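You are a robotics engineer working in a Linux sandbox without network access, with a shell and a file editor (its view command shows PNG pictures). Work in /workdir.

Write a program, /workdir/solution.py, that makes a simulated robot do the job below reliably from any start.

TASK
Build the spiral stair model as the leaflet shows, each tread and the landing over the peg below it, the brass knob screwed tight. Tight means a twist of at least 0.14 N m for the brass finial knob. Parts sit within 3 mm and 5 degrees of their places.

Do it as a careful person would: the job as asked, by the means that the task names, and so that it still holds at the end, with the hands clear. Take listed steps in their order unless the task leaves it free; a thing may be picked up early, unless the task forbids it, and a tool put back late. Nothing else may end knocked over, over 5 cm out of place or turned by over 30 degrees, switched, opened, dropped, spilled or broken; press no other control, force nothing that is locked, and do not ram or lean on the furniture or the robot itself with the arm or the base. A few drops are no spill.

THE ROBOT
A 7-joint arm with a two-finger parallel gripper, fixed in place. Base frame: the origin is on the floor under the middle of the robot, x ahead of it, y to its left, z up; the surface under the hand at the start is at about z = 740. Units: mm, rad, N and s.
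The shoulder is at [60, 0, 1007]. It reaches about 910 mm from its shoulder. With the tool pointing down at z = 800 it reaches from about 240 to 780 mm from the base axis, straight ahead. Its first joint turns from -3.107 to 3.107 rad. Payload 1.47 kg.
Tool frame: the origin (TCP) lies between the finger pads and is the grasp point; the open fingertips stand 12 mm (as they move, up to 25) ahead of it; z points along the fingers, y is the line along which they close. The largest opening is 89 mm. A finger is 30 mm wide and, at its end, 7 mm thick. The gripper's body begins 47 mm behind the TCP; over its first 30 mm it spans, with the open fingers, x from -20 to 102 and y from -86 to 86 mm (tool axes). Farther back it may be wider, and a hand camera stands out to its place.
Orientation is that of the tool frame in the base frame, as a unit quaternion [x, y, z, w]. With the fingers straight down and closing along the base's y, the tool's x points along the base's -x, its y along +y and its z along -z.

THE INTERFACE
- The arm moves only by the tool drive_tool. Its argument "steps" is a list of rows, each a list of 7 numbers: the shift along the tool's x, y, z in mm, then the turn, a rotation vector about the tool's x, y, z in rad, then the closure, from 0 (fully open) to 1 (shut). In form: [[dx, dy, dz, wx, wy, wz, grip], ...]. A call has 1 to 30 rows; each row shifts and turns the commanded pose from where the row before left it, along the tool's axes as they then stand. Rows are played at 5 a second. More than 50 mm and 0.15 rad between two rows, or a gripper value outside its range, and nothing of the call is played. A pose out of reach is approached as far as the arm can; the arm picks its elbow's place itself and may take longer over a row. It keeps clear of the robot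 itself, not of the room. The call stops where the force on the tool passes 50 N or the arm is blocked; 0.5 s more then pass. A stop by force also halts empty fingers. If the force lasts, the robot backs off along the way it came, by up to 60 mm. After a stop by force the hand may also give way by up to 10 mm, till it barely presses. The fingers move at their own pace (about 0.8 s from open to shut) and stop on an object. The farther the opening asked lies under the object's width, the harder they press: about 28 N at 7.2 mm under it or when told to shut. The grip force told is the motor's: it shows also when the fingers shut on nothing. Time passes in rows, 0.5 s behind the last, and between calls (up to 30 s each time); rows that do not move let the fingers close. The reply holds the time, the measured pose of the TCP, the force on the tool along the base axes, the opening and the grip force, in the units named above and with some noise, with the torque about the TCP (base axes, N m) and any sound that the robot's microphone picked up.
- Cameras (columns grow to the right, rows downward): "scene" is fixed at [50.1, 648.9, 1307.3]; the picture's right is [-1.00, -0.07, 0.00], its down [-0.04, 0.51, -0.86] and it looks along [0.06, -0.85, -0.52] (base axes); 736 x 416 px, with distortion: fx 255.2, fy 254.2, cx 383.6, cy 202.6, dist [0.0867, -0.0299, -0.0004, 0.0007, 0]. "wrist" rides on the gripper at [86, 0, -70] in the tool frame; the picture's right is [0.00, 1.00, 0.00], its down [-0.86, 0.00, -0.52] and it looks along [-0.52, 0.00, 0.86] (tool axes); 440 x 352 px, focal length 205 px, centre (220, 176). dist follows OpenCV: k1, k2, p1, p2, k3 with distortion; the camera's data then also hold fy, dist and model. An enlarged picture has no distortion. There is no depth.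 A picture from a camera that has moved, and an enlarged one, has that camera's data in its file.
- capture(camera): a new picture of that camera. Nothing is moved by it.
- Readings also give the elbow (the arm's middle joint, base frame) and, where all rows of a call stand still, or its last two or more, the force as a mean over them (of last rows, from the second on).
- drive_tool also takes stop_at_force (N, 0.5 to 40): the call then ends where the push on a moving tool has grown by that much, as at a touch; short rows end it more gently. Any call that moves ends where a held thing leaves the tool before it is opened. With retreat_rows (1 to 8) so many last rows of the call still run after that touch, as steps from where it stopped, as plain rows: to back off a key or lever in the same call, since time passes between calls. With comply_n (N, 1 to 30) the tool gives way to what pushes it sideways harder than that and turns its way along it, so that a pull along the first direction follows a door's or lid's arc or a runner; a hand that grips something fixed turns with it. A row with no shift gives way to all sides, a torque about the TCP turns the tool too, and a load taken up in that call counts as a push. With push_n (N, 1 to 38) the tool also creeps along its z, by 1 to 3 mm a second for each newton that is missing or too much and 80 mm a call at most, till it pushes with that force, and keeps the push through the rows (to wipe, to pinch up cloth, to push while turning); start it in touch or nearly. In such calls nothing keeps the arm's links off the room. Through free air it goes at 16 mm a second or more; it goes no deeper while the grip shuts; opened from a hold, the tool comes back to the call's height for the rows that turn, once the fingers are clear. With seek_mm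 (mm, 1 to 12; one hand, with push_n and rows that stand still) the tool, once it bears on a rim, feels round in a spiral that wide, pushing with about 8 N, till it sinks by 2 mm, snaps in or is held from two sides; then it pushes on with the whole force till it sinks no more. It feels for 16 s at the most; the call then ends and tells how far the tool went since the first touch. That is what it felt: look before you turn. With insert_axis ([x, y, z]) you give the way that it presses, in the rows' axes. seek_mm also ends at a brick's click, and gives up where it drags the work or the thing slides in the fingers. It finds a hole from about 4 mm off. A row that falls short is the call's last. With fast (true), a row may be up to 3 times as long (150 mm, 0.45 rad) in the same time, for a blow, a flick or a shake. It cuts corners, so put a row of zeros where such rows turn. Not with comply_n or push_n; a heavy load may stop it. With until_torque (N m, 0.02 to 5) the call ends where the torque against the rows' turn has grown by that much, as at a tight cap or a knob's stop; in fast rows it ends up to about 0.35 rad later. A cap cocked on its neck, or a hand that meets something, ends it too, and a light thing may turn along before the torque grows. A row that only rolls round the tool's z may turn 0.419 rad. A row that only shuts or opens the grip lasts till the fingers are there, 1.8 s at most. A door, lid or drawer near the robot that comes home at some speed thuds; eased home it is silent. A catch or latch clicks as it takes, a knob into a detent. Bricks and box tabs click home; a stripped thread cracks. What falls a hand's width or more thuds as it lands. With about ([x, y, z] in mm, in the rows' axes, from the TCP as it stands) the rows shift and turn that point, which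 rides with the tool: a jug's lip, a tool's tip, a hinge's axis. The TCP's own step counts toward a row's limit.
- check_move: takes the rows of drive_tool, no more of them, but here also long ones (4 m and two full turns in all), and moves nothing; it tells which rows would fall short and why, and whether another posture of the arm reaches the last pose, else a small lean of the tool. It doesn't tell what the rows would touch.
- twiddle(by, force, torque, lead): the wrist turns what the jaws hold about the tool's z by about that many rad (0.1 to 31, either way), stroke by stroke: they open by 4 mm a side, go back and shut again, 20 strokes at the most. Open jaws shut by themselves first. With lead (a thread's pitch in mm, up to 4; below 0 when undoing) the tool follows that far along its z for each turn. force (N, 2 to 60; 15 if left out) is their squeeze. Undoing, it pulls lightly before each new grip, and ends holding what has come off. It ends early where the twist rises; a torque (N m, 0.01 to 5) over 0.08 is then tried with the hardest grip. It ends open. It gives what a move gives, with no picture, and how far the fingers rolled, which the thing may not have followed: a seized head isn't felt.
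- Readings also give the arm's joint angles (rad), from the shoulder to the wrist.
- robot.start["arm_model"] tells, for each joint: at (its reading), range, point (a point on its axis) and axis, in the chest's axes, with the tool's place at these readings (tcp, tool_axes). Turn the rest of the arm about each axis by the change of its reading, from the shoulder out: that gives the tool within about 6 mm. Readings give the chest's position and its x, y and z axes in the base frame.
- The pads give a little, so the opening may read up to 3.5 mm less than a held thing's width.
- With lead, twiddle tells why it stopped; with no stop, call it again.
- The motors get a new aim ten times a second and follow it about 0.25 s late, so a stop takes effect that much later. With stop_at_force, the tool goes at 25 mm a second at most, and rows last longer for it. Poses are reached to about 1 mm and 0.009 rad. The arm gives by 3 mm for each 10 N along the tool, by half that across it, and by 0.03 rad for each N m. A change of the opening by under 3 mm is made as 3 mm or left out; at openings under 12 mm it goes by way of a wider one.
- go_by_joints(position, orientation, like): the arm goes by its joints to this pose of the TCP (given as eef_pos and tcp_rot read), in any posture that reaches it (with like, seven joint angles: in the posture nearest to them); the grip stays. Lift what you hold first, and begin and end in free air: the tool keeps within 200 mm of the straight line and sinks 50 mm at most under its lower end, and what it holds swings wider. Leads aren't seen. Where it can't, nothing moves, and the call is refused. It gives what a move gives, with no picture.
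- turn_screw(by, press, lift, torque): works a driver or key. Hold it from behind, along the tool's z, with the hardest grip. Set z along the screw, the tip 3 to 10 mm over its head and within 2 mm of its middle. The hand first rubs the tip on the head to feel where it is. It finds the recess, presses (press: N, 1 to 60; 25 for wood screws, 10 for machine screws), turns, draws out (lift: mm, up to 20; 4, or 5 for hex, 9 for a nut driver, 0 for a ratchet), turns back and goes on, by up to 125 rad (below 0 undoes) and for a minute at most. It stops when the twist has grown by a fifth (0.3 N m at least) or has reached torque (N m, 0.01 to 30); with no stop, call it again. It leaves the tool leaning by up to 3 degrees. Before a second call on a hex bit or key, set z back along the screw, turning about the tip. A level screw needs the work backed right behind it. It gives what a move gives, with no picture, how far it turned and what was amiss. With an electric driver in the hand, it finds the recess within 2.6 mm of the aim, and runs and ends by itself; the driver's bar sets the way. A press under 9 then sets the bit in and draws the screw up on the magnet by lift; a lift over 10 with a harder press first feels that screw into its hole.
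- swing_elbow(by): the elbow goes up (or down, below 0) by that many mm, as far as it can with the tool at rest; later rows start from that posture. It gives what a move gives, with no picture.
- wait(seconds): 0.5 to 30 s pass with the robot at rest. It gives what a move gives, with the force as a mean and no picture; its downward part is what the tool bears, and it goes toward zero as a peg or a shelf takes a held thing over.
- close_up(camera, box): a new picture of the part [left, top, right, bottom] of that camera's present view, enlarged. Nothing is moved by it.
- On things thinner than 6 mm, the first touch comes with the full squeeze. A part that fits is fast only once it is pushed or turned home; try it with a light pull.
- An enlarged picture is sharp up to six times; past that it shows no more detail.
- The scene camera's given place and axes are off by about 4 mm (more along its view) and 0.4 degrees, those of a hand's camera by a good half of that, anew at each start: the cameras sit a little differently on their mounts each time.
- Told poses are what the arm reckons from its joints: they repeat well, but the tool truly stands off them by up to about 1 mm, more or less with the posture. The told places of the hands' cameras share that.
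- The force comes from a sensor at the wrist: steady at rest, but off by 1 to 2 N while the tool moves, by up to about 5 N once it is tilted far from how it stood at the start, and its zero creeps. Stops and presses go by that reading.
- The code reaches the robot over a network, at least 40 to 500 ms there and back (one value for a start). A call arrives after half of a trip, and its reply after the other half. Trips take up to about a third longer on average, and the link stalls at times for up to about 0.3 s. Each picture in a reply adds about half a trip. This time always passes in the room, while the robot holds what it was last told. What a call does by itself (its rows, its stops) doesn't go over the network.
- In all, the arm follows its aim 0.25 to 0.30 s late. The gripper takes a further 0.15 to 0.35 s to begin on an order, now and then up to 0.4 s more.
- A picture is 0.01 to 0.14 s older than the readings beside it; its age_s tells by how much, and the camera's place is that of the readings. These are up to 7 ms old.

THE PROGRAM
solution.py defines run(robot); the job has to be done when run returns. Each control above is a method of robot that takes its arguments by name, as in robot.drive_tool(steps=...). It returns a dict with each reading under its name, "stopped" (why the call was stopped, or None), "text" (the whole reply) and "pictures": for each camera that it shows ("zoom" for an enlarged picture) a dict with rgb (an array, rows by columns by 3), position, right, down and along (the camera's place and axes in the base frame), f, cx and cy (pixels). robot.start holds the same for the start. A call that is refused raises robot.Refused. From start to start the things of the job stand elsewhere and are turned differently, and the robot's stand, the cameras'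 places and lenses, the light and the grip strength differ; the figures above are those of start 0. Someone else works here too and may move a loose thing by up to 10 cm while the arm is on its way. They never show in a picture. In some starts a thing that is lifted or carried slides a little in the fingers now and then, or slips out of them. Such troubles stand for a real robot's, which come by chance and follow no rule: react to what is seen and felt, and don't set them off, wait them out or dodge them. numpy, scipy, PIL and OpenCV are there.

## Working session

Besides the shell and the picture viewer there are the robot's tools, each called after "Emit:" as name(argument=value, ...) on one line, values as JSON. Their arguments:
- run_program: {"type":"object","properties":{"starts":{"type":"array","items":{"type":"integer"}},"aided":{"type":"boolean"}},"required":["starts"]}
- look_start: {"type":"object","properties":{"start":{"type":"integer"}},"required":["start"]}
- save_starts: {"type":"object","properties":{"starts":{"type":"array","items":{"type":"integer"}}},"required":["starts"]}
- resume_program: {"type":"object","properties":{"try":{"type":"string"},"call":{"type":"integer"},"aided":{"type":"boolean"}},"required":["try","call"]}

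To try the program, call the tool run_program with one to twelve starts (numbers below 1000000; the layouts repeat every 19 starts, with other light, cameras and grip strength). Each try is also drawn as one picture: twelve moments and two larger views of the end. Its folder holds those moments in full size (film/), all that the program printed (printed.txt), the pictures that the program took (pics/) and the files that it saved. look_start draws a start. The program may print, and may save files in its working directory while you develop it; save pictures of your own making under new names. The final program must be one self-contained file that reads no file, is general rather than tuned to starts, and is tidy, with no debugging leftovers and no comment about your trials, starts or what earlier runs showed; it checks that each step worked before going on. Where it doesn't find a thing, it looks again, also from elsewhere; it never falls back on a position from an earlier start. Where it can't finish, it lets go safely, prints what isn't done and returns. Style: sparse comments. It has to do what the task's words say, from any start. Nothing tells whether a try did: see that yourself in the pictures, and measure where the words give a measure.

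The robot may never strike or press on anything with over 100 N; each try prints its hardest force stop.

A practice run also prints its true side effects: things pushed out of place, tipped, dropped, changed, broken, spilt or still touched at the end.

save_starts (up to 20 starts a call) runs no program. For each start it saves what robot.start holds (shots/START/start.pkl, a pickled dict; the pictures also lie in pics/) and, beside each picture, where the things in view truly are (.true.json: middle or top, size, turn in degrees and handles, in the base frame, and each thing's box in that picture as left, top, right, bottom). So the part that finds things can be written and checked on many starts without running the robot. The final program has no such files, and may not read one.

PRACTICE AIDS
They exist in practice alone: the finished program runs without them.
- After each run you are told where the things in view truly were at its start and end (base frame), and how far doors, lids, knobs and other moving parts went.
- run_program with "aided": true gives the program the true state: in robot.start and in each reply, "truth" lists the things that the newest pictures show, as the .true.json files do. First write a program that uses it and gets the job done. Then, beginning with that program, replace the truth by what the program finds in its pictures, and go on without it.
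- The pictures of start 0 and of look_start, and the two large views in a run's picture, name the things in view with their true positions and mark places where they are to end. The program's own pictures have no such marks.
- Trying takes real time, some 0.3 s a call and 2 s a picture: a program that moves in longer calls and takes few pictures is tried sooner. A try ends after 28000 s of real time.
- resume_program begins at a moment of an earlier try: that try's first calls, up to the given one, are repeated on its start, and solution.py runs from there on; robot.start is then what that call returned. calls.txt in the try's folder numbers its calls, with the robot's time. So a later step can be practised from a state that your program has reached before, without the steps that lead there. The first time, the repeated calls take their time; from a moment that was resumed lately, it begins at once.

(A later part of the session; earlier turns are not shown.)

```bash
cd /workdir && cat dev/src/40_plan.py
```

```text
# ---- Planning

Q_LOW = np.array([-2.3, -0.8, -1.5, 0.6, -2.3, 0.1, -2.99])
Q_HIGH = np.array([2.3, 1.5, 1.5, 2.95, 2.3, 2.9, 2.99])
HOVER, OVER_POST, HIGHEST_DROP = 60, 22, 10
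OPENINGS, RELEASE, STEEPEST = (16, 7), 18, np.radians(58)
FIRST_TURN = 2.4
NO_NODE = -9999
LEVERS = np.array([800, 800, 450, 600, 300, 300, 120])


def usable(Q, slack=0.0):
    return Q[((Q > Q_LOW - slack) & (Q < Q_HIGH + slack)).all(1)]


def awkwardness(Q):
    return Q[:, 2] ** 2 + 0.1 * Q[:, 4] ** 2 + 0.1 * Q[:, 0] ** 2 + 10 * np.maximum(np.abs(Q[:, 6]) - 2.75, 0) ** 2


def postures(T):
    return usable(inverse(T[:3, 3], T[:3, :3], np.arange(Q_LOW[6], Q_HIGH[6], 0.025)))


def tool_pose(q):
    return frame(*forward(q)[2])


def follow(q, poses, slack=0.0):
    """The postures that take the tool through the poses with the least motion, or None."""
    path = [q]
    for T in poses:
        for _ in range(6):
            P, R = forward(q + np.vstack([np.zeros(7), 1e-5 * np.eye(7)]))[2]
            errors = np.hstack([T[:3, 3] - P, 150 * np.cross(R, T[:3, :3], axis=-2).sum(-1)])
            if np.abs(errors[0]).max() < 0.3:
                break
            J = (errors[0] - errors[1:]).T / 1e-5
            q = q + J.T @ np.linalg.solve(J @ J.T, errors[0])
        else:
            return None
        path.append(q)
    return np.array(path) if len(usable(np.array(path), slack)) == len(path) else None


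def padded(points, radius):
    return np.column_stack([points, np.broadcast_to(radius, len(points))])


class Space:
    """The room as the robot has to mind it, for one opening of the fingers and one load."""
    dead_ends = []  # postures that the arm could not get to

    def __init__(self, obstacles, opening, held=None):
        self.obstacles, self.hand, self.held = obstacles, hand_boxes(opening), held

    def hand_gap(self, origins, axes):
        least = gap(origins, axes, self.hand, self.obstacles)
        if self.held:
            load = np.array([[0, 0, 0, *self.held.kind.half, 0]])
            least = np.minimum(least, gap(origins + axes @ self.held.middle, axes @ self.held.pose[:3, :3], load, self.obstacles))
        return least

    def arm_gap(self, Q):
        fore, wrist, _ = forward(Q)
        return np.minimum(gap(*fore, FOREARM_BOXES, self.obstacles),
                          gap(*wrist, WRIST_BOXES, self.obstacles))

    def gaps(self, Q):
        return np.minimum(self.arm_gap(Q), self.hand_gap(*forward(Q)[2]))

    def posture(self, poses, margin=8):
        """A posture at the first pose from which the tool can go through the others, or None."""
        poses = np.array(poses)
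        Q = postures(poses[-1])
        if not len(Q) or any(self.hand_gap(T[:, :3, 3], T[:, :3, :3]).min() < 0 for T in (poses[-1:], poses[:-1]) if len(T)):
            return None
        room = self.arm_gap(Q)
        Q, room = Q[room > margin], room[room > margin]
        for q in Q[np.argsort(awkwardness(Q) + 0.03 * (30 - room))][:20:4]:
            path = follow(q, poses[-2::-1])
            if path is not None and self.arm_gap(path).min() > margin and all(np.abs(path[-1] - end).max() > 0.3 for end in self.dead_ends):
                return path[-1]
        return None

    def passable(self, q, poses):
        path = follow(q, poses, 0.08)
        return path is not None and self.gaps(path[1:]).min() > -1

    def route(self, start, goal):
        """Postures to pass on a free way from start to goal, or None."""
        ends, chance = np.array([start, goal]), np.random.default_rng(0)
        end_gaps, end_places = self.gaps(ends), forward(ends)[2][0]

        def free(Q, most):
            away = np.linalg.norm(forward(Q)[2][0][:, None] - end_places, axis=-1)
            wanted = np.minimum((end_gaps + most / 160 * away).min(1), most) - 2
            return all((self.gaps(Q[k:k + 8]) > wanted[k:k + 8]).all() for k in range(0, len(Q), 8))

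        for count, most in ((0, 24), (25, 24), (25, 15), (50, 9)):
            nodes = np.array([start, goal, *(q for end in ends for q in detours(end, count, chance) if free(q[None], most))])
            lengths = np.linalg.norm(LEVERS * (nodes[:, None] - nodes), axis=-1)
            costs, checked = lengths + 80, set()
            for _ in range(150):
                way, before = [0], dijkstra(costs, indices=1, return_predecessors=True)[1]
                while way[-1] not in (1, NO_NODE):
                    way.append(before[way[-1]])
                if way[-1] == NO_NODE:
                    break
                for i, j in sorted(set(zip(way, way[1:])) - checked, key=lambda edge: lengths[edge]):
                    if not free(np.linspace(nodes[i], nodes[j], 3 + int(lengths[i, j] / min(most, 22))), most):
                        costs[i, j] = costs[j, i] = np.inf
                        break
                    checked.add((i, j))
                else:
                    return [q for i, j in zip(way, way[1:]) for q in legs(nodes[i], nodes[j])]
        return None


def detours(q, count, chance):
    """Postures above q: some nearer to the robot, some to the camera's side, and so many more by chance."""
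    T = tool_pose(q)
    inward, aside = (unit(v * [1, 1, 0]) for v in (SHOULDER - T[:3, 3], T[:3, 0]))
    rises = sorted({50, max(980 - T[2, 3], 50), max(1075 - T[2, 3], 50)})
    poses = [shifted(T, pull + [0, 0, rise]) for rise in rises for pull in (0 * inward, 80 * inward, 200 * inward, 60 * aside)]
    poses += [shifted(T, chance.uniform((-160, -160, 0), (120, 160, rises[-1] + 60))) @ twist([0, 0, 0, *chance.normal(0, (0.15, 0.15, 0.5))])
              for _ in range(count)]
    for Q in map(postures, poses):
        if len(Q):
            yield Q[np.argmin(dot(Q - q, Q - q))]


def legs(a, b):
    """Splits a move by the joints so that the tool keeps near a straight line in each part."""
    P = forward(np.linspace(a, b, 9))[2][0]
    off = np.linalg.norm(P - np.linspace(P[0], P[-1], 9), axis=1).max()
    if off < 130 and P[:, 2].min() > min(P[0, 2], P[-1, 2]) - 30:
        return [b]
    return legs(a, (a + b) / 2) + legs((a + b) / 2, b)


def straight(a, b, step, angle_step=0.1):
    """Poses on the straight way from a to b, without a."""
    shift, turning = b[:3, 3] - a[:3, 3], rotvec(inv(a) @ b)
    n = int(max(np.linalg.norm(shift) / step, np.linalg.norm(turning) / angle_step)) + 1
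    return [shifted(a, k / n * shift) @ twist([0, 0, 0, *k / n * turning]) for k in range(1, n + 1)]


def raised(T, by):
    return shifted(T, (0, 0, by))


def down_to(T, height):
    """The way down to T, as steep as it can be between the planes of the fingers."""
    above = shifted(T, height * unit(Z - T[2, 1] * T[:3, 1]))
    return [above, *straight(above, T, 12)]


def grasp(kind, along, facing, lean):
    """Tool pose in a part's frame, with the pads' lower corners just above the part's bottom."""
    corner = 15 * np.cos(lean) * np.clip(lean / 0.8, -1, 1)
    tips = frame((0, 0, kind.grip_height + 15 * abs(np.sin(lean)))) @ hand_at((-corner, 0, 0), 0, lean)
    place = turn('z', facing) @ frame((along, 0, 0)) if kind.round else flat(along, kind.middle[1], 0, facing)
    return place @ tips @ frame((0, 0, -fingertip(kind.width)))


def fitting_grasps(kind):
    """Grasps in which a part can go onto the post: the hand has to stay beside it, the camera outside."""
    if kind.round:
        return [grasp(kind, 0, facing, 0) for facing in np.radians(np.arange(0, 360, 20))]
    return [grasp(kind, 68, 0, lean) for lean in np.radians([8, 5, 12, 16])]


def moving_grasps(kind):
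    leans = np.radians([0, -15, 15, -28, -38, -47])
    if kind.round:
        return [grasp(kind, along, facing, lean) for lean in leans for along in (0, -7, 7)
                for facing in np.radians(np.arange(0, 360, 20))]
    return [grasp(kind, along, facing, lean) for lean in leans
            for along in ((33, 50, 16, 66, 4) if kind is TREAD else (48, 34, 64)) for facing in (0, np.pi)]


def rests(kind, G):
    """Costs and poses, over the origin, in which a part held in grasp G can be put on the table."""
    for regrasps, up, leeway in kind.stances(G[:3, 1]):
        for tilt in range(-leeway, leeway + 1, 10):
            T = onto(Rotation.from_rotvec(np.radians(tilt) * G[:3, 1]).apply(up), Z)
            if abs(up @ G[:3, 1]) < 0.3 and (T @ G)[2, 2] < -np.cos(STEEPEST):
                middle = apply(T, kind.middle)
                yield 100 * regrasps + abs(tilt), shifted(T, (*-middle[:2], TABLE - apply(T, kind.vertices)[:, 2].min()))


def over_table(T, width):
    """How far the hand is above the table, as it holds or is about to hold something so wide."""
    boxes = np.vstack([hand_boxes(width), finger_boxes(width + OPENINGS[-1])])
    return (apply(T, boxes[:, :3])[:, 2] - boxes[:, 3:6] @ np.abs(T[2, :3])).min() - TABLE


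def within(boxes, points, xs, y, zs):
    """How many of the padded points lie in the boxes, with the tool on a grid of places; all in the tool's axes."""
    off, size = points[:, None, :3] - boxes[:, :3], boxes[:, 3:6] + points[:, None, 3:]
    near = np.abs(off[..., 1] - y) < size[..., 1]
    across, along = (np.abs(off[near][:, i, None] - at) < size[near][:, i, None] for i, at in ((0, xs), (2, zs)))
    return (across.T.astype(np.float32) @ along).ravel()


def righting_grasps(part, obstacles):
    """Costs and grasps for a part that lies anyhow; the cheapest let it be put down the nearest to upright."""
    kind, up, options = part.kind, part.pose[2, :3], []
    around, peg = apply(inv(part.pose), obstacles[:, :3]), kind.points[kind.points[:, 2] > kind.height]
    for closing, lean in itertools.product(kind.closings(up), np.radians(np.arange(-55, 56, 10))):
        if abs(closing @ up) > 0.72:
            continue
        over, width = unit(up - (up @ closing) * closing), kind.width_along(closing)
        G = frame(R=np.stack([np.cross(closing, over), closing, over], 1)) @ hand_at((0, 0, 0), 0, lean)
        R, tip = G[:3, :3], fingertip(width)
        bearing = kind.bearing(closing) @ R
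        low, high = bearing.min(0) - tip * Z, bearing.max(0) - tip * Z
        grid = np.arange(low[0] - 12, high[0] + 13, 2), low[1], np.arange(low[2], high[2] + 7)
        places = np.array(list(itertools.product(*map(np.atleast_1d, grid))))
        contact = within(np.array([box((-14, 14), (-1, 1), (tip - 22.5, tip - 0.5))]), padded(bearing, 0), *grid)
        blocked = (within(hand_boxes(width + OPENINGS[-1]), padded(around @ R, obstacles[:, 3] + 1), *grid)
                   + within(finger_boxes(width), padded(peg @ R, 2.5), *grid))
        places, contact = (values[(contact >= 16) & (blocked == 0)] for values in (places, contact))
        costs = np.maximum(50 - contact, 0) + 0.1 * np.linalg.norm((low + high) / 2 - places, axis=1) + 8 * abs(lean)
        origins = places @ R.T
        room = over_table(part.pose @ G, width) + origins @ up
        for cost, rest in rests(kind, G):
            drop = np.maximum(1.5 - over_table(rest @ G, width) - origins @ rest[2, :3], 0)
            total = np.where((room > 1) & (drop < HIGHEST_DROP - 2), cost + costs + 2 * drop + 3 * np.maximum(2.5 - room, 0), np.inf)
            if np.isfinite(total).any():
                options.append((total.min(), shifted(G, origins[total.argmin()])))
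    return sorted(options, key=lambda option: option[0])


def pressing_poses(part):
    """Tool poses with the shut fingertips on the top of a flat part or, if it has tumbled, hooked over its ridge."""
    kind, spots = part.kind, []
    for x in (58, 14, 70) if kind is TREAD else (48, 66, 14):
        corners = apply(part.pose, list(itertools.product([x], (-14, kind.width - 14 if x > 20 else 14), (0, kind.height))))
        spots.append(corners[corners[:, 2] > corners[:, 2].max() - 1.5].mean(0))
    return [hand_at(spot, yaw_of(part.pose) + facing, lean) @ frame((-15 * np.sign(lean), 0, hook * abs(lean) - fingertip(0)))
            for hook in ([0] if part.upright else [9, 0]) for lean in np.radians([0, -20, -35, -45, -52])
            for spot in spots for facing in np.radians(np.arange(0, 360, 30))]


LUGS = np.array([(r * np.cos(a), r * np.sin(a), 8 - BASE_HEIGHT) for side in np.radians([54, 234])
                 for r in (82, 88, 94, 100) for a in side + np.arange(-12, 13, 4) / r])
BASE_POINTS = np.vstack([
    padded(np.vstack([at_height(ring(r, int(1.5 * r)), 0) for r in np.arange(BASE_RADIUS, 10, -9)]), 1.5),
    padded(LUGS, 1.5), padded([(0, 0, z) for z in np.arange(POST_HEIGHT - 4, 0, -5)], POST_RADIUS + 3)])


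class Scene:
    """What is known of the table and the things on it."""

    def __init__(self, camera):
        self.grid = Grid((170, 1000), (-820, 920))
        self.camera = padded(camera + 40 * np.array(list(itertools.product((-1, 0, 1), repeat=3))), 20)
        unknown = itertools.product(range(380, 900, 25), range(-600, 760, 25), [TABLE + 280])
        self.room = np.vstack([self.camera, padded(list(unknown), 5)])
        self.base, self.margin, self.loose, self.built = None, None, [], 0

    def set_open_table(self, mask):
        """Whatever ends the open table may lean over its far side as the leaflet does."""
        self.margin = Grid.CELL * cv2.distanceTransform(np.pad(mask, 1).astype(np.uint8), cv2.DIST_L2, 3)[1:-1, 1:-1]
        last = np.where(mask.any(0), len(mask) - mask[::-1].argmax(0), 0)
        last = -cv2.dilate(-last[None].astype(np.float32), np.ones((1, 25)))[0]
        feet = [self.grid.place(last[column], column) for column in range(0, len(last), 9)]
        slope = [(x + run, y, TABLE + min(1.75 * run, 270)) for x, y in feet for run in range(0, int(1000 - x), 10)]
        self.room = np.vstack([self.camera, padded(np.reshape(slope, (-1, 3)), 12)])

    def on_open_table(self, points, margin):
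        return self.margin[self.grid.cells(points)] > margin

    def seat(self, k):
        """Where the k-th part belongs."""
        return self.base @ flat(0, 0, sum(kind.height for kind in ORDER[:k]), min(k, 12) * STEP_ANGLE - SET_BACK[k])

    def lacking(self):
        """The kinds of which fewer parts have been seen than are still needed."""
        return {kind for kind in ORDER if sum(part.kind is kind for part in self.loose) < ORDER[self.built:].count(kind)}

    def from_post(self, part):
        return np.linalg.norm(part.middle[:2] - self.base[:2, 3])

    def bodies(self, like=None):
        """What is built so far, as convex bodies: all of it, or what may be taken for a part of one kind."""
        fixed = [(KNOB, cylinder(6, 0, POST_HEIGHT + 3)), (SLEEVE, cylinder(BASE_RADIUS, -BASE_HEIGHT, 0)),
                 (SLEEVE, np.vstack([1.05 * LUGS, LUGS - 8 * Z])), (LANDING, 1.05 * at_height(MARK, 0))]
        return ([apply(self.base, P) for kind, P in fixed if like in (None, kind)]
                + [Part(kind, self.seat(k)).hull for k, kind in enumerate(ORDER[:self.built]) if like in (None, kind)])

    def obstacles(self, without=None, built=None, round_stair=1):
        clouds = [self.room] + [padded(part.points, 2) for part in self.loose if part is not without]
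        if self.base is not None:
            clouds.append(np.column_stack([apply(self.base, BASE_POINTS[:, :3]), BASE_POINTS[:, 3]]))
            clouds += [padded(apply(self.seat(k), ORDER[k].points), round_stair) for k in range(built or self.built)]
        return np.vstack(clouds)

    def pick_plan(self, part, grasps, built=None, shut=False, without=None):
        """The first grasp that the arm can come down to, with the opening and the posture above it."""
        obstacles = self.obstacles(without, built, round_stair=9 if part.upright else 3)
        for margin, slack, G in itertools.product((16, 7), OPENINGS[:1 if shut else 2], grasps):
            opening = 0 if shut else part.kind.width_along(G[:3, 1]) + slack
            q = Space(obstacles, opening).posture(down_to(part.pose @ G, HOVER), margin)
            if q is not None:
                return G, opening, q
        return None

    def righting_plan(self, part, regrasps=2):
        """A pick plan for a tumbled part after which at most so many regrasps are needed, or None."""
        near = self.obstacles(round_stair=3)
        options = righting_grasps(part, near[np.linalg.norm(near[:, :3] - part.middle, axis=1) < 260])
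        plans = (self.pick_plan(part, [G for cost, G in options if cost // 100 == n][:30]) for n in range(regrasps + 1))
        return next(filter(None, plans), None)

    def viewpoints(self, place, count=4):
        """Postures from which the hand's camera has a free sight of a place, from well-spread directions."""
        obstacles, options, chosen = self.obstacles(), [], []
        space, tree = Space(obstacles, OPEN), cKDTree(obstacles[:, :3])
        for lean, yaw in itertools.product((0.45, 0.15, -0.3, -0.85), np.radians(np.arange(0, 360, 30))):
            T = hand_at((0, 0, 0), yaw, lean)
            sight = (T @ CAMERA)[:3, :3] @ unit(np.array([0, -0.27, 1]))
            T = shifted(T, place - 250 * sight - (T @ CAMERA)[:3, 3])
            q = space.posture([T], 20) if space.hand_gap(T[None, :3, 3], T[None, :3, :3])[0] > 20 else None
            if q is not None:
                options.append((sight, q, min(tree.query(place - np.arange(50, 250, 10)[:, None] * sight)[0].min() / 30, 1)))
        for _ in range(min(count, len(options))):
            chosen.append(max(options, key=lambda o: (0.1 + o[2]) * min([np.linalg.norm(o[0] - c[0]) for c in chosen] or [-o[0][2]])))
        return sorted((q for _, q, _ in chosen), key=lambda q: q[6])

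    def tip_height(self, k):
        return self.base[2, 3] + POST_HEIGHT - self.seat(k)[2, 3]

    def on_post(self, k, height, swivel):
        """The k-th part so high over its seat. It is swivelled at the top and turns back on the way down."""
        share = 1 if ORDER[k].round else np.interp(height, (20, self.tip_height(k) - 18), (0, 1))
        return self.seat(k) @ flat(0, 0, height, share * swivel)

    def fitting_plan(self, k, G):
        """The swivel and the posture above the post from which the k-th part can be lowered in grasp G."""
        space = Space(self.obstacles(round_stair=0.2), ORDER[k].width + 8)
        heights = np.linspace(self.tip_height(k) + OVER_POST, 0, 22)
        if ORDER[k].round:
            swivels = np.radians([90, -90, 60, -60, 120, -120, 30, -30, 0, 150, -150]) - yaw_of(self.seat(k))
        else:
            swivels = np.radians([0, 15, -15, 30, -30, 50, -50])
        turns = np.linspace(0, -FIRST_TURN, 9)[1:] if ORDER[k] is KNOB else []
        for margin, swivel in itertools.product((14, 5), swivels):
            poses = [self.on_post(k, h, swivel) for h in heights] + [self.on_post(k, 0, swivel + yaw) for yaw in turns]
            q = space.posture([T @ G for T in poses], margin)
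            if q is not None:
                return swivel, q
        return None

    def crowding(self, k):
        """The loose parts that leave the fingers too little room at the k-th seat."""
        T = (self.seat(k) @ fitting_grasps(ORDER[k])[0])[None]
        hand = hand_boxes(ORDER[k].width + 8)
        return [part for part in self.loose if gap(T[:, :3, 3], T[:, :3, :3], hand, padded(part.points, 2))[0] < 4]

    def parking(self, part, G):
        """A free place within easy reach for a part held in grasp G: the part there, the tool pose and the posture above."""
        kind, width = part.kind, part.kind.width_along(G[:3, 1])
        spots = self.grid.at(0)[::12, ::12].reshape(-1, 3)
        radius = np.linalg.norm((spots - SHOULDER)[:, :2], axis=1)
        spots = spots[self.on_open_table(spots, 70) & (radius > 330) & (radius < 640)
                      & (np.linalg.norm(spots[:, :2] - self.base[:2, 3], axis=1) > 180)]
        others = np.vstack([self.room[:, :3], *(other.points for other in self.loose)])
        room = cKDTree(others).query(spots + TABLE * Z)[0] - kind.half[0]
        space = Space(self.obstacles(), width + RELEASE)
        for cost, rest in sorted(rests(kind, G), key=lambda option: option[0]):
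            drop = max(1.5 - over_table(rest @ G, width), 0)
            if drop > HIGHEST_DROP:
                continue
            wanted, facing = (35 if cost < 100 else 60), angle_about((rest @ G)[:3, 1], (part.pose @ G)[:3, 1], Z)
            options = [(abs(np.linalg.norm((spot - part.middle)[:2]) - 110) + 60 * abs(yaw) + 10 * max(wanted - free, 0), *spot, facing + yaw)
                       for spot, free in zip(spots, room) if free > 20 for yaw in np.radians(np.arange(-135, 181, 45))]
            if cost >= 100:
                grasps = [G for then, G in righting_grasps(Part(kind, rest), padded(Part(kind, rest).points, 2)) if then < cost // 100 * 100][:6]
            for _, *place in sorted(options)[:400]:
                parked = Part(kind, settled(kind, flat(*place) @ rest), sure=cost == 0 and drop < 3)
                T = raised(flat(*place) @ rest @ G, drop)
                q = space.posture(down_to(T, HOVER), 16)
                if q is not None and (self.pick_plan(parked, grasps) if cost >= 100 else
                                      cost > 0 or self.pick_plan(parked, fitting_grasps(kind)[:6], len(ORDER) - 2)):
                    return parked, T, q
        return None

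    def drags(self, part):
        """Shifts over the table that bring a part nearer or give the fingers room, the best first."""
        obstacles = self.obstacles(without=part)
        tree = cKDTree(obstacles[obstacles[:, 2] < TABLE + 30, :2])

        def room(shift):
            return tree.query((part.points + shift)[:, :2])[0].min()

        def cost(shift):
            radius = np.linalg.norm((part.middle + shift - SHOULDER)[:2])
            behind = part.middle + shift - self.base[:3, 3]
            shade = max(120 - abs(np.cross(unit((self.base[:3, 3] - SHOULDER) * [1, 1, 0]), behind)[2]), 0) * (behind[0] > 0)
            return max(radius - 680, 0) + 4 * max(24 - room(shift), 0) + 0.8 * shade + 0.1 * np.linalg.norm(shift)

        options, least_room = [], min(room(0) + 0.5, 7)
        least_margin = min(self.margin[self.grid.cells(part.points)].min() - 1, 20)
        for direction in at_height(ring(1, 24), 0):
            for length in range(10, 241, 10):
                shift = length * direction
                if room(shift) < least_room or not self.on_open_table(part.points + shift, least_margin).all():
                    break
                options.append(shift)
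        return [shift for shift in sorted(options, key=cost) if cost(shift) < cost(np.zeros(3)) - 8]

    def drag_plan(self, part, urgent):
        """The shift, the pressing pose and the posture above it for sliding a part to a better place, or None."""
        space = Space(self.obstacles(without=part), 0)
        poses = (G for G in (inv(part.pose) @ raised(T, 4) for T in pressing_poses(part)) if self.pick_plan(part, [G], shut=True))
        shifts = self.drags(part)
        if not part.upright:
            grasps = [G for _, G in righting_grasps(part, padded(part.points, 2))[:30:3]]
            shifts = [shift for shift in shifts[:48:4] if self.pick_plan(part.shifted(shift), grasps, without=part)][:6] + shifts * urgent
        for shift, G in itertools.product(shifts[:12], itertools.islice(poses, 25 * bool(shifts))):
            T = part.pose @ G
            q = space.posture([*down_to(T, HOVER), *straight(T, shifted(T, shift), 15), *down_to(shifted(T, shift), HOVER)[::-1]])
            if q is not None:
                return shift, G, q
        return None
```

```bash
cd /workdir && cat dev/src/50_arm.py && sed -n 1,330p dev/src/60_job.py
```

```text
# ---- Moving


class Arm:
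    def __init__(self, robot):
        self.robot = robot
        self.read(robot.start)
        self.aim, self.zero, self.opening, self.held = self.pose, self.force, OPEN, None

    def read(self, reply):
        self.q, self.force, self.width = np.array(reply['joint angles']), np.array(reply['wrist_force']), reply['width']
        self.pose = frame(reply['eef_pos'], Rotation.from_quat(reply['tcp_rot']).as_matrix())
        self.stopped = reply['stopped']
        return reply

    def drive(self, poses, **options):
        """Takes the tool through the poses; False if it was stopped on the way."""
        poses = [T for a, b in zip([self.aim, *poses], poses) for T in straight(a, b, 45, 0.12)]
        for first in range(0, len(poses), 30):
            way, rows = [self.aim], []
            for T in poses[first:first + 30]:
                move = inv(way[-1]) @ T
                row = np.append(move[:3, 3].round(1), rotvec(move).round(3))  # the robot takes no finer steps
                way.append(way[-1] @ twist(row))
                rows.append([*row.tolist(), float(np.clip(1 - self.opening / OPEN, 0, 1))])
            self.read(self.robot.drive_tool(steps=rows, **options))
            if self.stopped:
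                fine = [T for a, b in zip(way, way[1:]) for T in straight(a, b, 0.2, 0.005)]
                on_way = min(fine, key=lambda T: np.linalg.norm((T - self.pose)[:3] * [50, 50, 50, 1]))
                self.aim = self.pose if 'measured' in self.stopped else on_way
                return False
            self.aim = way[-1]
        return True

    def line(self, T, step=20, **options):
        return self.drive(straight(self.aim, T, step), **options)

    def grip(self, opening):
        if opening != self.opening:
            self.opening = opening
            self.drive([self.aim])

    def rest(self):
        self.read(self.robot.wait(seconds=0.5))

    def settle(self):
        """Rests unloaded: notes the force's zero, and corrects the aim for what stops have made of it."""
        self.rest()
        self.zero, self.aim = self.force, frame((0.6 * self.aim + 0.4 * self.pose)[:3, 3], self.pose[:3, :3])

    def swing(self, q, splits=3):
        """Goes to a posture by the joints, in halves if the whole move is refused; False if it was stopped."""
        T = tool_pose(q)
        try:
            self.read(self.robot.go_by_joints(position=T[:3, 3].tolist(), like=q.tolist(),
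                                              orientation=Rotation.from_matrix(T[:3, :3]).as_quat().tolist()))
        except self.robot.Refused:
            if not splits:
                raise
            return self.swing((self.q + q) / 2, splits - 1) and self.swing(q, splits - 1)
        self.aim = self.pose if self.stopped else T
        return not self.stopped


# ---- The job

GENTLE = 3.2
PROBES = sorted(((x + 0.6 * (row % 2), 1.1 * row, 0) for x in np.arange(-4.8, 4.3, 1.2) for row in range(-2, 3)),
                key=lambda probe: np.hypot(probe[0], 2 * probe[1]))[:25]
KNOB_PROBES = at_height(np.vstack([[0, 0], ring(1.5, 6), ring(3, 12)]), 0)


class Fit:
    """How a part is led on the post: its swivel at the top, and its offset and yaw against its seat."""

    def __init__(self, swivel, yaw=0.0):
        self.swivel, self.offset, self.yaw = swivel, np.zeros(3), yaw


class Builder:
    def __init__(self, robot):
        pictures = robot.start['pictures']
        self.robot, self.arm, self.scene = robot, Arm(robot), Scene(np.array(pictures['scene']['position']))
        self.tint, self.mount = table_tint(pictures['wrist']), np.zeros(8)
        self.bias, self.peg, self.fit = np.zeros(3), None, None
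        self.dropped, self.examined = False, []

    def space(self):
        return Space(self.scene.obstacles(), self.arm.width, self.arm.held)

    def go(self, q):
        way = self.space().route(self.arm.q, q)
        try:
            arrived = way is not None and all(self.arm.swing(posture) for posture in way)
        except self.robot.Refused:
            arrived = False
        self.check_hold()
        if not arrived:
            Space.dead_ends.append(q)
            raise Trouble('the arm found no free way')

    def go_to(self, T):
        q = self.space().posture([T], 16)
        if q is not None:
            self.go(q)
        return q is not None

    # Looking

    def look(self, at=None):
        """A view from the hand, enlarged round the given points."""
        if at is None:
            pic = self.robot.capture(camera='wrist')['pictures']['wrist']
        else:
            whole = self.robot.start['pictures']['wrist']
            size = np.array(whole['rgb'].shape[1::-1], float)
            c = apply(inv(self.arm.pose @ CAMERA @ twist(self.mount[:6])), at)
            uv = size / 2 + whole['f'] * c[:, :2] / c[:, 2:]
            half = size / 2 * np.clip(((np.ptp(uv, axis=0) + 24) / size).max(), 0.2, 1)
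            centre = np.clip((uv.min(0) + uv.max(0)) / 2, half, size - half)
            pic = self.robot.close_up(camera='wrist', box=[*map(float, (*centre - half, *centre + half))])['pictures']['zoom']
        view, hand = View(pic, self.mount, self.tint), (*finger_boxes(self.arm.width), HAND_BOXES[0] - [0, 0, 3, 0, 0, 2, 0])
        return view.without(apply(view.tool, box_corners(b + [0, 0, 0, 1, 1, 1, 0])) for b in hand)

    def update(self, view, grid):
        """Brings the list of loose parts into line with a view. After a drop, a part that looks upright may not be."""
        scene, held = self.scene, self.arm.held
        view = view.without(scene.bodies() + ([apply(view.tool, held.hull)] if held else []))
        scene.loose = [part for part in scene.loose if not is_gone(view, part)]
        view = view.without(part.hull for part in scene.loose if not part.upright)
        for new, quality in find_parts(view, grid):
            same = [old for old in scene.loose if old.upright and cKDTree(old.points[:, :2]).query(new.middle[:2])[0] < 9]
            clear = view.sees(new.points).mean() > 0.85 and not (new.kind.round and any(not old.kind.round for old in same))
            if scene.on_open_table(new.middle, 5) and (clear or all(support(view, old) < quality - 0.15 for old in same)):
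                new.sure = (not self.dropped or (quality > 0.8 and not new.kind.round)
                            or any(old.sure and old.away_from(new) < 12 for old in same))
                scene.loose = [old for old in scene.loose if old not in same] + [new]

    def look_round(self, place):
        self.update(self.look(), Grid(place[0] + np.array([-190, 190]), place[1] + np.array([-190, 190])))

    def look_from_all_sides(self, place, radius, height):
        views = []
        for q in self.scene.viewpoints(place):
            try:
                self.go(q)
            except Trouble:
                continue
            self.arm.grip(OPEN)
            views.append(self.look(place + cylinder(radius, -height / 2, height / 2)))
        return views

    def examine(self, kind, place):
        """Looks for a part that lies near a place in any attitude."""
        scene, place = self.scene, np.append(place[:2], max(place[2], TABLE + 20))
        views = self.look_from_all_sides(place, kind.half[0] + 33, 40)
        scene.loose = [part for part in scene.loose if part.sure or np.linalg.norm((part.middle - place)[:2]) > 1]
        known = scene.bodies(kind) + [part.hull for part in scene.loose if part.kind is kind and part.sure]
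        pose = find_anyhow([view.without(known) for view in views], kind, place, scene.obstacles()) if views else None
        self.examined.append(place)
        if pose is not None:
            found = Part(kind, settled(kind, pose))
            scene.loose = [part for part in scene.loose if part.sure or np.linalg.norm(part.middle - found.middle) > 25] + [found]

    def clear_doubts(self):
        while any(not part.sure for part in self.scene.loose):
            part = next(part for part in self.scene.loose if not part.sure)
            self.examine(part.kind, part.middle)

    def find_stray(self, views, kind, on_stair):
        """Examines the largest patches of a lacking part's colour that no known thing explains, and then the stair."""
        scene = self.scene
        known = scene.bodies(kind) + [part.hull for part in scene.loose]
        patches = [patch for view in views for patch in find_patches(view.without(known), scene.grid, kind) if scene.on_open_table(patch[0], 4)]
        places = [place for place, _ in sorted(patches, key=lambda patch: -patch[1])]
        places += [apply(scene.seat(k), (45, 0, 25)) for k in range(min(scene.built, 13) - 1, -1, -3) if on_stair]
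        for _ in range(min(len(places), 3)):
            if kind in scene.lacking():
                self.examine(kind, min(places, key=lambda place: sum(np.linalg.norm(place - old) < 35 for old in self.examined)))

    def survey(self, shift):
        """Views of the whole table; a shift changes the viewpoints. The first survey also measures the base."""
        scene, views = self.scene, []
        bearings = np.radians(np.array([-44, -10, 24, 58]) + (0, 12, -12)[shift % 3])
        for bearing in bearings[::1 if self.arm.q[0] < 0.1 else -1]:
            direction = np.array([np.cos(bearing), np.sin(bearing), 0])
            if any(self.go_to(hand_at(SHOULDER + radius * direction + [0, 0, 75], bearing, -0.6))
                   for radius in np.array([500, 430, 360]) + (0, 90, -50)[shift % 3]):
                views.append(self.look())
        if scene.base is None:
            scene.base = find_base(views, scene.grid)
            if scene.base is None:
                raise Trouble('the base is not in sight')
            scene.set_open_table(find_open_table(views, scene.grid))
            scene.base = fit_base(views, scene.base, np.full(8, 1e-5), (8, 5, 3))[0]
            self.calibrate()
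            for view in views:
                view.set_mount(self.mount)
        return views

    def search(self, setbacks):
        """Looks for the parts that are lacking, first under the hand, then from more and more viewpoints."""
        scene = self.scene
        for n in range(scene.base is None, 4):
            if scene.lacking():
                views = self.survey(setbacks + n - 1) if n else [self.look()]
                for view in views:
                    self.update(view, scene.grid)
                self.clear_doubts()
                for kind in scene.lacking():
                    self.find_stray(views, kind, n > 1)

    def calibrate(self):
        """Measures the base and the camera's mount from poses like those in which parts go onto the post."""
        scene, views = self.scene, []
        for yaw, along, lean in ((-140, 68, 8), (-95, 20, -25), (-50, 68, 8), (0, 0, 0), (60, 68, 8), (100, 20, -25), (140, 68, 8)):
            over_post = flat(*apply(scene.base, (0, 0, POST_HEIGHT + 30)), np.radians(yaw))
            if self.go_to(over_post @ grasp(TREAD, along, 0, np.radians(lean))):
                views.append(self.look(apply(scene.base, POST_TIP)))
                views.append(self.look(apply(scene.base, at_height(ring(BASE_RADIUS, 12), 0))))
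        scene.base, self.mount, quality = fit_base(views, scene.base, [3, 3, 4] + [0.005] * 5, (7, 5, 3, 2, 1.2, 0.7))
        if quality < 0.5:
            scene.base = None
            raise Trouble('the base could not be measured')

    # Handling loose parts

    def approach(self, part, G, opening, q):
        """Looks at a part again from posture q above it and goes down to grasp G. Gives the part as last seen."""
        arm, scene, name = self.arm, self.scene, part.kind.name
        arm.grip(max(opening, 30))
        self.go(q)
        self.look_round(part.middle)
        part = next((other for other in scene.loose if other.away_from(part) < 12), None)
        if part is None:
            raise Trouble(f'the {name} is no longer where it was')
        way = down_to(part.pose @ G, HOVER)
        if not Space(scene.obstacles(), opening).passable(arm.q, way):
            raise Trouble(f'the way down to the {name} is not free')
        arm.grip(opening)
        part.sure = False
        if not arm.drive(way, stop_at_force=6):
            arm.line(way[0])
            raise Trouble(f'the fingers met something on their way to the {name}')
        return part

    def take(self, part, G, opening, q):
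        arm, kind = self.arm, part.kind
        part = self.approach(part, G, opening, q)
        off = inv(part.pose @ G) @ true_tool(arm.pose, self.mount)
        held = Part(kind, inv(G @ twist([off[0, 3], 0, off[2, 3], 0, rotvec(off)[1], 0])) @ turn('z', yaw_of(G) * kind.round))
        arm.grip(0)
        if abs(arm.width - held.width + 1) > 3:
            self.let_go(opening)
            raise Trouble(f'the fingers did not close on the {kind.name}')
        arm.held = held
        self.scene.loose.remove(part)

    def pick(self, part, plan):
        self.take(part, *plan)
        self.arm.line(down_to(self.arm.aim, HOVER)[0])
        self.check_hold()

    def check_hold(self):
        arm = self.arm
        if arm.held and arm.width < arm.held.width - 5:
            name, arm.held, self.dropped = arm.held.kind.name, None, True
            raise Trouble(f'the {name} slipped out of the fingers')

    def measure_hold(self, prior=HELD):
        """Finds the held part in the fingers; gives how far it is from where it was thought to be."""
        arm, before = self.arm, self.arm.held
        view = self.look(apply(arm.pose, before.points))
        pose, quality = find_held(view, before, prior)
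        if quality < 0.6 and prior is not HELD:
            pose, quality = max((pose, quality + 0.1), find_held(view, before, HELD), key=lambda fit: fit[1])
        if quality < 0.4:
            arm.rest()
            self.check_hold()
            raise Trouble(f'the {before.kind.name} has moved in the fingers')
        arm.held = Part(before.kind, pose)
        return arm.held.away_from(before)

    def let_go(self, opening, way=None):
        self.arm.held = None
        self.arm.grip(opening)
        self.arm.drive(way or down_to(self.arm.aim, HOVER)[-2::-1])

    def park(self):
        """Puts the held part down at a free place within easy reach, as nearly upright as the grasp allows."""
        arm, scene, held = self.arm, self.scene, self.arm.held
        for _ in range(4):
            plan = scene.parking(Part(held.kind, arm.pose @ held.pose), inv(held.pose))
            if plan is None:
                break
            parked, T, q = plan
            self.go(q)
            self.look_round(parked.middle)
            if cKDTree(scene.obstacles()[:, :3]).query(parked.points)[0].min() > 14:
                if arm.line(raised(T, 12), stop_at_force=6):
                    arm.line(raised(T, -min(over_table(T, held.width) - 0.5, 6)), 1.5, stop_at_force=3)
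                self.check_hold()
                parked.sure = parked.sure and arm.pose[2, 3] < T[2, 3] + 3
                self.let_go(held.width + RELEASE)
                scene.loose.append(parked)
                return parked
        raise Trouble(f'there is no free place for the {held.kind.name}')

    def drag(self, part, urgent):
        """Slides a flat part over the table under the shut fingertips; False if that cannot be done."""
        arm, scene = self.arm, self.scene
        plan = scene.drag_plan(part, urgent)
        if plan is None:
            return False
        shift, G, q = plan
        part = self.approach(part, G, 0, q)
        if arm.line(raised(arm.aim, -9 if part.upright else -13), 1, stop_at_force=3):
            self.let_go(0)
            raise Trouble(f'the fingertips did not find the {part.kind.name}')
        arm.line(raised(arm.aim, -1.2))
        start = arm.pose
        arm.line(shifted(arm.aim, shift), 5, stop_at_force=10)
        scene.loose[scene.loose.index(part)] = part.shifted((arm.pose - start)[:3, 3] * [1, 1, 0])
        self.let_go(0)
        arm.grip(30)
        self.look_round(part.middle + shift / 2)
        return True

    def move_aside(self, part, urgent):
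        """Moves a part to a better place or, if it has tumbled, a step nearer to upright; False if that cannot be done."""
        plan = self.scene.pick_plan(part, moving_grasps(part.kind)) if part.upright else self.scene.righting_plan(part)
        if plan is None:
            return not part.kind.round and self.drag(part, urgent)
        self.pick(part, plan)
        self.park()
        return True

    # Building

    def tool_for(self, pose):
        """The pose to ask of the tool for the held part to be at the given pose."""
        return true_tool(pose @ inv(self.arm.held.pose), -self.mount)

    def held_pose(self):
        return true_tool(self.arm.pose, self.mount) @ self.arm.held.pose

    def height_over(self, k):
        return (self.held_pose() - self.scene.seat(k))[2, 3]

    def carry_to_post(self, k):
        """Brings the held part over the post; gives its swivel there, or None if its hold will not do."""
        for _ in range(4):
            self.measure_hold()
            plan = self.scene.fitting_plan(k, inv(self.arm.held.pose))
            if plan is None:
                return None
            self.go(plan[1])
            if self.measure_hold() < 3:
                return plan[0]
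        return None

    def tool_at(self, fit, height, jog=0):
        return self.tool_for(self.scene.on_post(self.scene.built, height, fit.swivel) @ flat(*(fit.offset + jog), fit.yaw))

    def slide(self, fit, height, step, force=None):
        """Moves the held part along the post to a height over its seat; False if it was stopped."""
        arm = self.arm
        now = (arm.aim @ arm.held.pose - self.scene.seat(self.scene.built))[2, 3]
        poses = [self.tool_at(fit, h) for h in np.linspace(now, height, int(abs(now - height) / step) + 2)[1:]]
        arrived = arm.drive(poses, **({'stop_at_force': force} if force else {}))
        self.check_hold()
        return arrived

    def off_centre(self, k):
        return -apply(inv(self.held_pose()), self.scene.seat(k)[:3, 3] + [0, 0, self.height_over(k)]) * [1, 1, 0]

    def load(self):
        """The force on the held part, along its axes."""
        return (self.arm.force - self.arm.zero) @ self.held_pose()[:3, :3]

    def thread(self, k, fit):
        """Feels the held part onto the tip of the post; False if its hole is not found."""
        arm, top = self.arm, self.scene.tip_height(k)
        for probe in PROBES:
            fit.offset = self.bias * (not ORDER[k].round) + probe
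            for _ in range(3):
                self.slide(fit, top + 3, 10)
                arm.settle()
                through = self.slide(fit, top - 5.5, 0.7, GENTLE)
                print('    probe', fit.offset, through, round(self.height_over(k) - top, 2), 'at', self.off_centre(k), 'F', self.load())
                if self.height_over(k) < top - 3.3:
                    return True
```

```bash
cd /workdir && sed -n 330,620p dev/src/60_job.py
```

```text
                    return True
                self.slide(fit, self.height_over(k) - 0.8, 1)
                arm.rest()
                push = self.load() * [1, 1, 0]
                print('      pressed', round(self.height_over(k) - top, 2), self.load())
                self.slide(fit, top + 3, 10)
                if np.linalg.norm(push) < 1:
                    break
                fit.offset = fit.offset + 0.9 * unit(push)
            if not ORDER[k].round:
                self.measure_hold(PIVOTED)
        return False

    def centre(self, k, fit):
        """Feels for the walls of the hole round the post, and goes midway between them."""
        arm, height = self.arm, self.scene.tip_height(k) - 5.5
        for axis in np.eye(3)[:2]:
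            start, walls = fit.offset, []
            for side in (axis, -axis):
                for reach in np.arange(0.9, 4.6, 0.9):
                    fit.offset = start + reach * side
                    self.slide(fit, height, 10)
                    if self.load() @ side < -1.6:
                        break
                else:
                    return False
                walls.append(self.off_centre(k) @ axis)
            fit.offset = start + (np.mean(walls) - start @ axis) * axis
            print('    walls', np.array(walls))
        self.slide(fit, height, 10)
        self.bias += (fit.offset - self.bias) / 2
        return True

    def pass_shoulder(self, k, fit):
        """Below its thread the post widens by a step; where the rim of the hole catches, it is rubbed round."""
        top = self.scene.tip_height(k)
        for radius in (0.7, 0.8, 0.9, 0.6, 1.0, 0.8, 1.1, 0.9):
            through = self.slide(fit, top - 15, 0.7, GENTLE)
            height, off = self.height_over(k), self.off_centre(k) - fit.offset
            print('    shoulder', through, round(height - top, 2), off, self.load())
            if height < top - 13:
                return True
            if not ORDER[k].round:
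                self.measure_hold(PIVOTED)
            circle = apply(turn('z', np.arctan2(-off[1], -off[0])), at_height(ring(radius, 8), 0))
            self.arm.drive([self.tool_at(fit, self.height_over(k) - 0.8, jog) for jog in (*circle, circle[0], 0)])
            print('      rubbed', round(self.height_over(k) - top, 2), self.load())
        return False

    def lower(self, k, fit):
        """Takes the held part down the post to just over the peg, giving way to sideways loads."""
        arm = self.arm
        for _ in range(14):
            arrived = self.slide(fit, max(self.height_over(k) - 70, 10), 4, 6)
            arm.rest()
            load = self.load()
            sideways = np.linalg.norm(load[:2])
            print('    load', round(self.height_over(k)), load)
            if (load[2] > 1.5 or not arrived) and not ORDER[k].round:
                self.measure_hold(PIVOTED)
            if sideways > 1.3:
                fit.offset = fit.offset + unit(load * [1, 1, 0]) * min(0.3 + sideways / 7, 1)
            elif self.height_over(k) < 13:
                break
        return self.height_over(k) < 13

    def engage(self, k, fit):
        """Gets the small hole over the peg, which leans as its tread sags, and turns both treads to their places."""
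        socket = np.append(SOCKET, 0)
        peg = socket if self.peg is None else self.peg @ self.scene.seat(k)[:3, :3]
        middle, yaw = fit.offset, angle_about(socket, peg, np.array([0, 0, 1]))
        outward = np.clip(np.linalg.norm(peg) - np.linalg.norm(socket), -0.6, 0.8)
        for turned, out in ((0, 0), (0, 0.6), (1.4, 0.3), (-1.4, 0.3), (0, -0.7), (2.8, 0.3), (-2.8, 0.3), (1.4, -0.6), (-1.4, -0.6),
                            (4.2, 0), (-4.2, 0)):
            fit.yaw, fit.offset = yaw + np.radians(turned), middle + (outward + out) * unit(peg)
            self.slide(fit, 9, 5)
            self.slide(fit, 1.5, 0.7, 5)
            print('    peg', round(np.degrees(fit.yaw), 1), round(outward + out, 1), round(self.height_over(k), 2), self.arm.stopped is not None, self.load())
            if self.height_over(k) < 3:
                fit.yaw, fit.offset = -np.clip(fit.yaw, -0.025, 0.025), middle
                self.slide(fit, 1.5, 1)
                print('    back', self.load())
                fit.yaw = -0.008
                return True
            self.slide(fit, 9, 5)
            self.measure_hold(PIVOTED)
        return False

    def set_down(self, k, fit):
        self.slide(fit, -2.5, 0.7, 3.5)
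        print('    seat', round(self.height_over(k), 2), self.arm.stopped is not None, self.load())
        return self.height_over(k) < 3.5

    def seat_held(self, k, fit):
        """Takes the held part from anywhere on the post to its seat."""
        kind = ORDER[k]
        if not (self.lower(k, fit) and (kind.round or self.engage(k, fit)) and self.set_down(k, fit)):
            raise Trouble(f'the {kind.name} did not go down onto its seat')
        self.let_go(kind.width + 8, [self.tool_at(fit, h) for h in range(10, 61, 10)])

    def start_thread(self, k, fit):
        """Sets the knob on the tip of the post and turns it till it holds against a light pull."""
        top = self.scene.tip_height(k)
        for probe in KNOB_PROBES:
            self.slide(fit, top + 4, 10)
            fit.offset, fit.yaw = probe, 0
            self.slide(fit, top + 4, 10)
            self.arm.settle()
            if self.slide(fit, top - 6, 0.7, GENTLE):
                continue
            touch, poses = self.height_over(k), []
            for fit.yaw in np.linspace(0, -FIRST_TURN, 22):
                poses.append(self.tool_at(fit, touch - 0.8 + fit.yaw * THREAD_PITCH / (2 * np.pi)))
            self.arm.drive(poses, stop_at_force=20)
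            print('    knob', probe, round(touch - top, 2), round(self.height_over(k) - top, 2), self.load(), self.arm.stopped)
            self.slide(fit, self.height_over(k) + 2.5, 1)
            self.arm.rest()
            print('    pull', round(self.height_over(k) - top, 2), self.load())
            if self.load()[2] < -2:
                self.slide(fit, self.height_over(k), 1)
                return True
        return False

    def tighten(self, k):
        """Screws the knob down, stroke by stroke, with the tool on the axis of the post."""
        arm = self.arm
        arm.held = None
        arm.grip(KNOB.width + 14)
        axis = flat(*self.scene.base[:2, 3], arm.pose[2, 3], yaw_of(arm.pose)) @ turn('x', np.pi)
        arm.line(true_tool(axis, -self.mount))
        for _ in range(5):
            arm.read(self.robot.twiddle(by=20, lead=THREAD_PITCH, torque=1.5 * TIGHT))
            arm.aim, arm.opening = arm.pose, arm.width
            if arm.stopped:
                break
        tight = arm.stopped is not None and 'torque' in arm.stopped
        self.let_go(KNOB.width + 14)
        if not tight:
            raise Trouble('the knob did not come tight')

    def confirm(self, k):
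        kind, seat = ORDER[k], self.scene.seat(k)
        pose, quality = fit_on_post([self.look(apply(seat, kind.points))], kind, seat)
        print('    seen', (inv(seat) @ pose)[:3, 3], np.degrees(rotvec(inv(seat) @ pose)), round(quality, 2))
        if quality < 0.55 or not is_seated(kind, pose, seat):
            raise Trouble(f'the {kind.name} is not seen on its seat')
        self.note_seated(k, pose)

    def note_seated(self, k, pose):
        self.peg = pose[:3, :3] @ [*PEG, ORDER[k].height / 2 + PEG_HEIGHT] * [1, 1, 0]
        self.scene.built, self.fit = k + 1, None

    def fit_on(self, k):
        kind, swivel = ORDER[k], self.carry_to_post(k)
        if swivel is None:
            raise Trouble(f'the {kind.name} cannot go onto the post as it is held')
        fit = self.fit = Fit(swivel)
        if not (self.start_thread(k, fit) if kind is KNOB else self.thread(k, fit) and self.centre(k, fit) and self.pass_shoulder(k, fit)):
            raise Trouble(f'the {kind.name} did not go onto the post')
        if kind is KNOB:
            self.tighten(k)
        else:
            self.seat_held(k, fit)
        self.confirm(k)

    def withdraw(self, k, fit):
        """Takes the held part back up off the post, giving way to sideways loads."""
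        for _ in range(12):
            if self.slide(fit, self.scene.tip_height(k) + OVER_POST, 4, 6):
                return
            self.arm.rest()
            fit.offset = fit.offset + 0.5 * unit(self.load() * [1, 1, 0])
            if not ORDER[k].round:
                self.measure_hold(PIVOTED)
        raise Trouble(f'the {ORDER[k].name} is stuck on the post')

    def review(self, k):
        """Looks at the stack after trouble there. A part left on the post is finished or taken off again."""
        arm, scene, kind = self.arm, self.scene, ORDER[k]
        seat, top = scene.seat(k), scene.tip_height(k)
        arm.grip(kind.width + 12)
        if np.linalg.norm((arm.pose - seat)[:2, 3]) < 85 and arm.pose[2, 3] < seat[2, 3] + top + 50:
            arm.line(raised(arm.aim, seat[2, 3] + top + 50 - arm.pose[2, 3]), stop_at_force=6)
        views = self.look_from_all_sides(seat[:3, 3] + top / 2 * Z, 20 if kind.round else 85, top + 30)
        pose = find_on_post(views, kind, seat, top + 4) if views else None
        if pose is None:
            self.fit, self.dropped = None, self.dropped or kind in scene.lacking()
            if views and 0 < k <= ORDER.index(LANDING):
                below, quality = fit_on_post(views, TREAD, scene.seat(k - 1))
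                if quality > 0.5:
                    self.note_seated(k - 1, below)
        elif kind is not KNOB and is_seated(kind, pose, seat):
            self.note_seated(k, pose)
        else:
            self.regrip(k, Part(kind, pose))

    def regrip(self, k, part):
        scene, seat = self.scene, self.scene.seat(k)
        part = Part(part.kind, raised(seat, (part.pose - seat)[2, 3]) if part.kind.round else part.pose)
        scene.loose.append(part)
        try:
            plan = scene.pick_plan(part, fitting_grasps(part.kind))
            if plan is None:
                raise Trouble(f'the {part.kind.name} on the post cannot be reached')
            self.take(part, *plan)
        finally:
            scene.loose = [other for other in scene.loose if other is not part]
        self.fit = Fit(0, yaw_of(inv(seat) @ self.held_pose()))
        if part.kind is KNOB:
            self.tighten(k)
            self.confirm(k)

    def fit_next(self, setbacks):
        """Fits the next part, or first frees one that has tumbled, is in the way or is about to be out of reach."""
        scene, k = self.scene, self.scene.built
        parts = sorted(scene.loose, key=lambda part: (part.upright, scene.from_post(part)))
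        wanted = [part for part in parts if part.kind is ORDER[k] and part.upright]
        grasps = [G for G in fitting_grasps(ORDER[k]) if ORDER[k].round or scene.fitting_plan(k, G)]
        plans = ((part, scene.pick_plan(part, grasps)) for part in np.roll(wanted, -(setbacks // 2)))
        choice, plan = next((option for option in plans if option[1]), (None, None))
        awkward = [part for part in parts if part is not choice
                   and not (part.upright and scene.pick_plan(part, fitting_grasps(part.kind), k + 1))]
        awkward += [part for part in scene.crowding(k) if part is not choice and part not in awkward]
        awkward += [part for part in wanted if grasps and choice is None and part not in awkward]
        in_the_way = [other for part in awkward for other in parts
                      if other not in awkward and np.linalg.norm(other.middle - part.middle) < 115 + 15 * setbacks]
        if any(self.move_aside(part, choice is None) for part in awkward + in_the_way):
            return
        if choice is None:
            raise Trouble(f'no {ORDER[k].name} can be reached')
        self.pick(choice, plan)
        self.fit_on(k)

    def step(self, setbacks):
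        arm, scene = self.arm, self.scene
        k = scene.built
        if arm.held:
            if self.fit and self.height_over(k) < scene.tip_height(k) + 10 and np.linalg.norm(self.off_centre(k)) < 20:
                self.withdraw(k, self.fit)
            self.park().sure = False
        elif self.fit:
            self.review(k)
        else:
            self.clear_doubts()
            if setbacks or not any(part.kind is ORDER[k] for part in scene.loose):
                self.search(setbacks)
            if not any(part.kind is ORDER[k] for part in scene.loose):
                raise Trouble(f'no {ORDER[k].name} is in sight')
            self.fit_next(setbacks)

    def build(self):
        """Goes on till the model is complete, or too many steps in a row have brought it no further."""
        scene, setbacks, steps = self.scene, 0, 0
        while scene.built < len(ORDER) and setbacks < 12 and steps < 35:
            built = scene.built
            try:
                self.step(setbacks)
            except (Trouble, self.robot.Refused) as trouble:
                print(f'Setback: {trouble}.')
                setbacks += 1
            steps += 1
            if scene.built > built:
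                setbacks, steps, Space.dead_ends = 0, 0, []

    def give_up(self):
        """Leaves a held part on the post or on the table, and takes the hand clear."""
        arm = self.arm
        if arm.held:
            arm.line(raised(arm.aim, TABLE - 5 - apply(arm.pose, arm.held.points)[:, 2].min()), 4, stop_at_force=4)
            self.let_go(arm.width + 12)
        arm.line(raised(arm.aim, 40), stop_at_force=6)


def run(robot):
    builder = Builder(robot)
    builder.build()
    missing = [kind.name for kind in ORDER[builder.scene.built:]]
    if missing:
        builder.give_up()
    print(f'Not done, still to be fitted: {", ".join(missing)}.' if missing else 'The stair is built and its knob is tight.')
```

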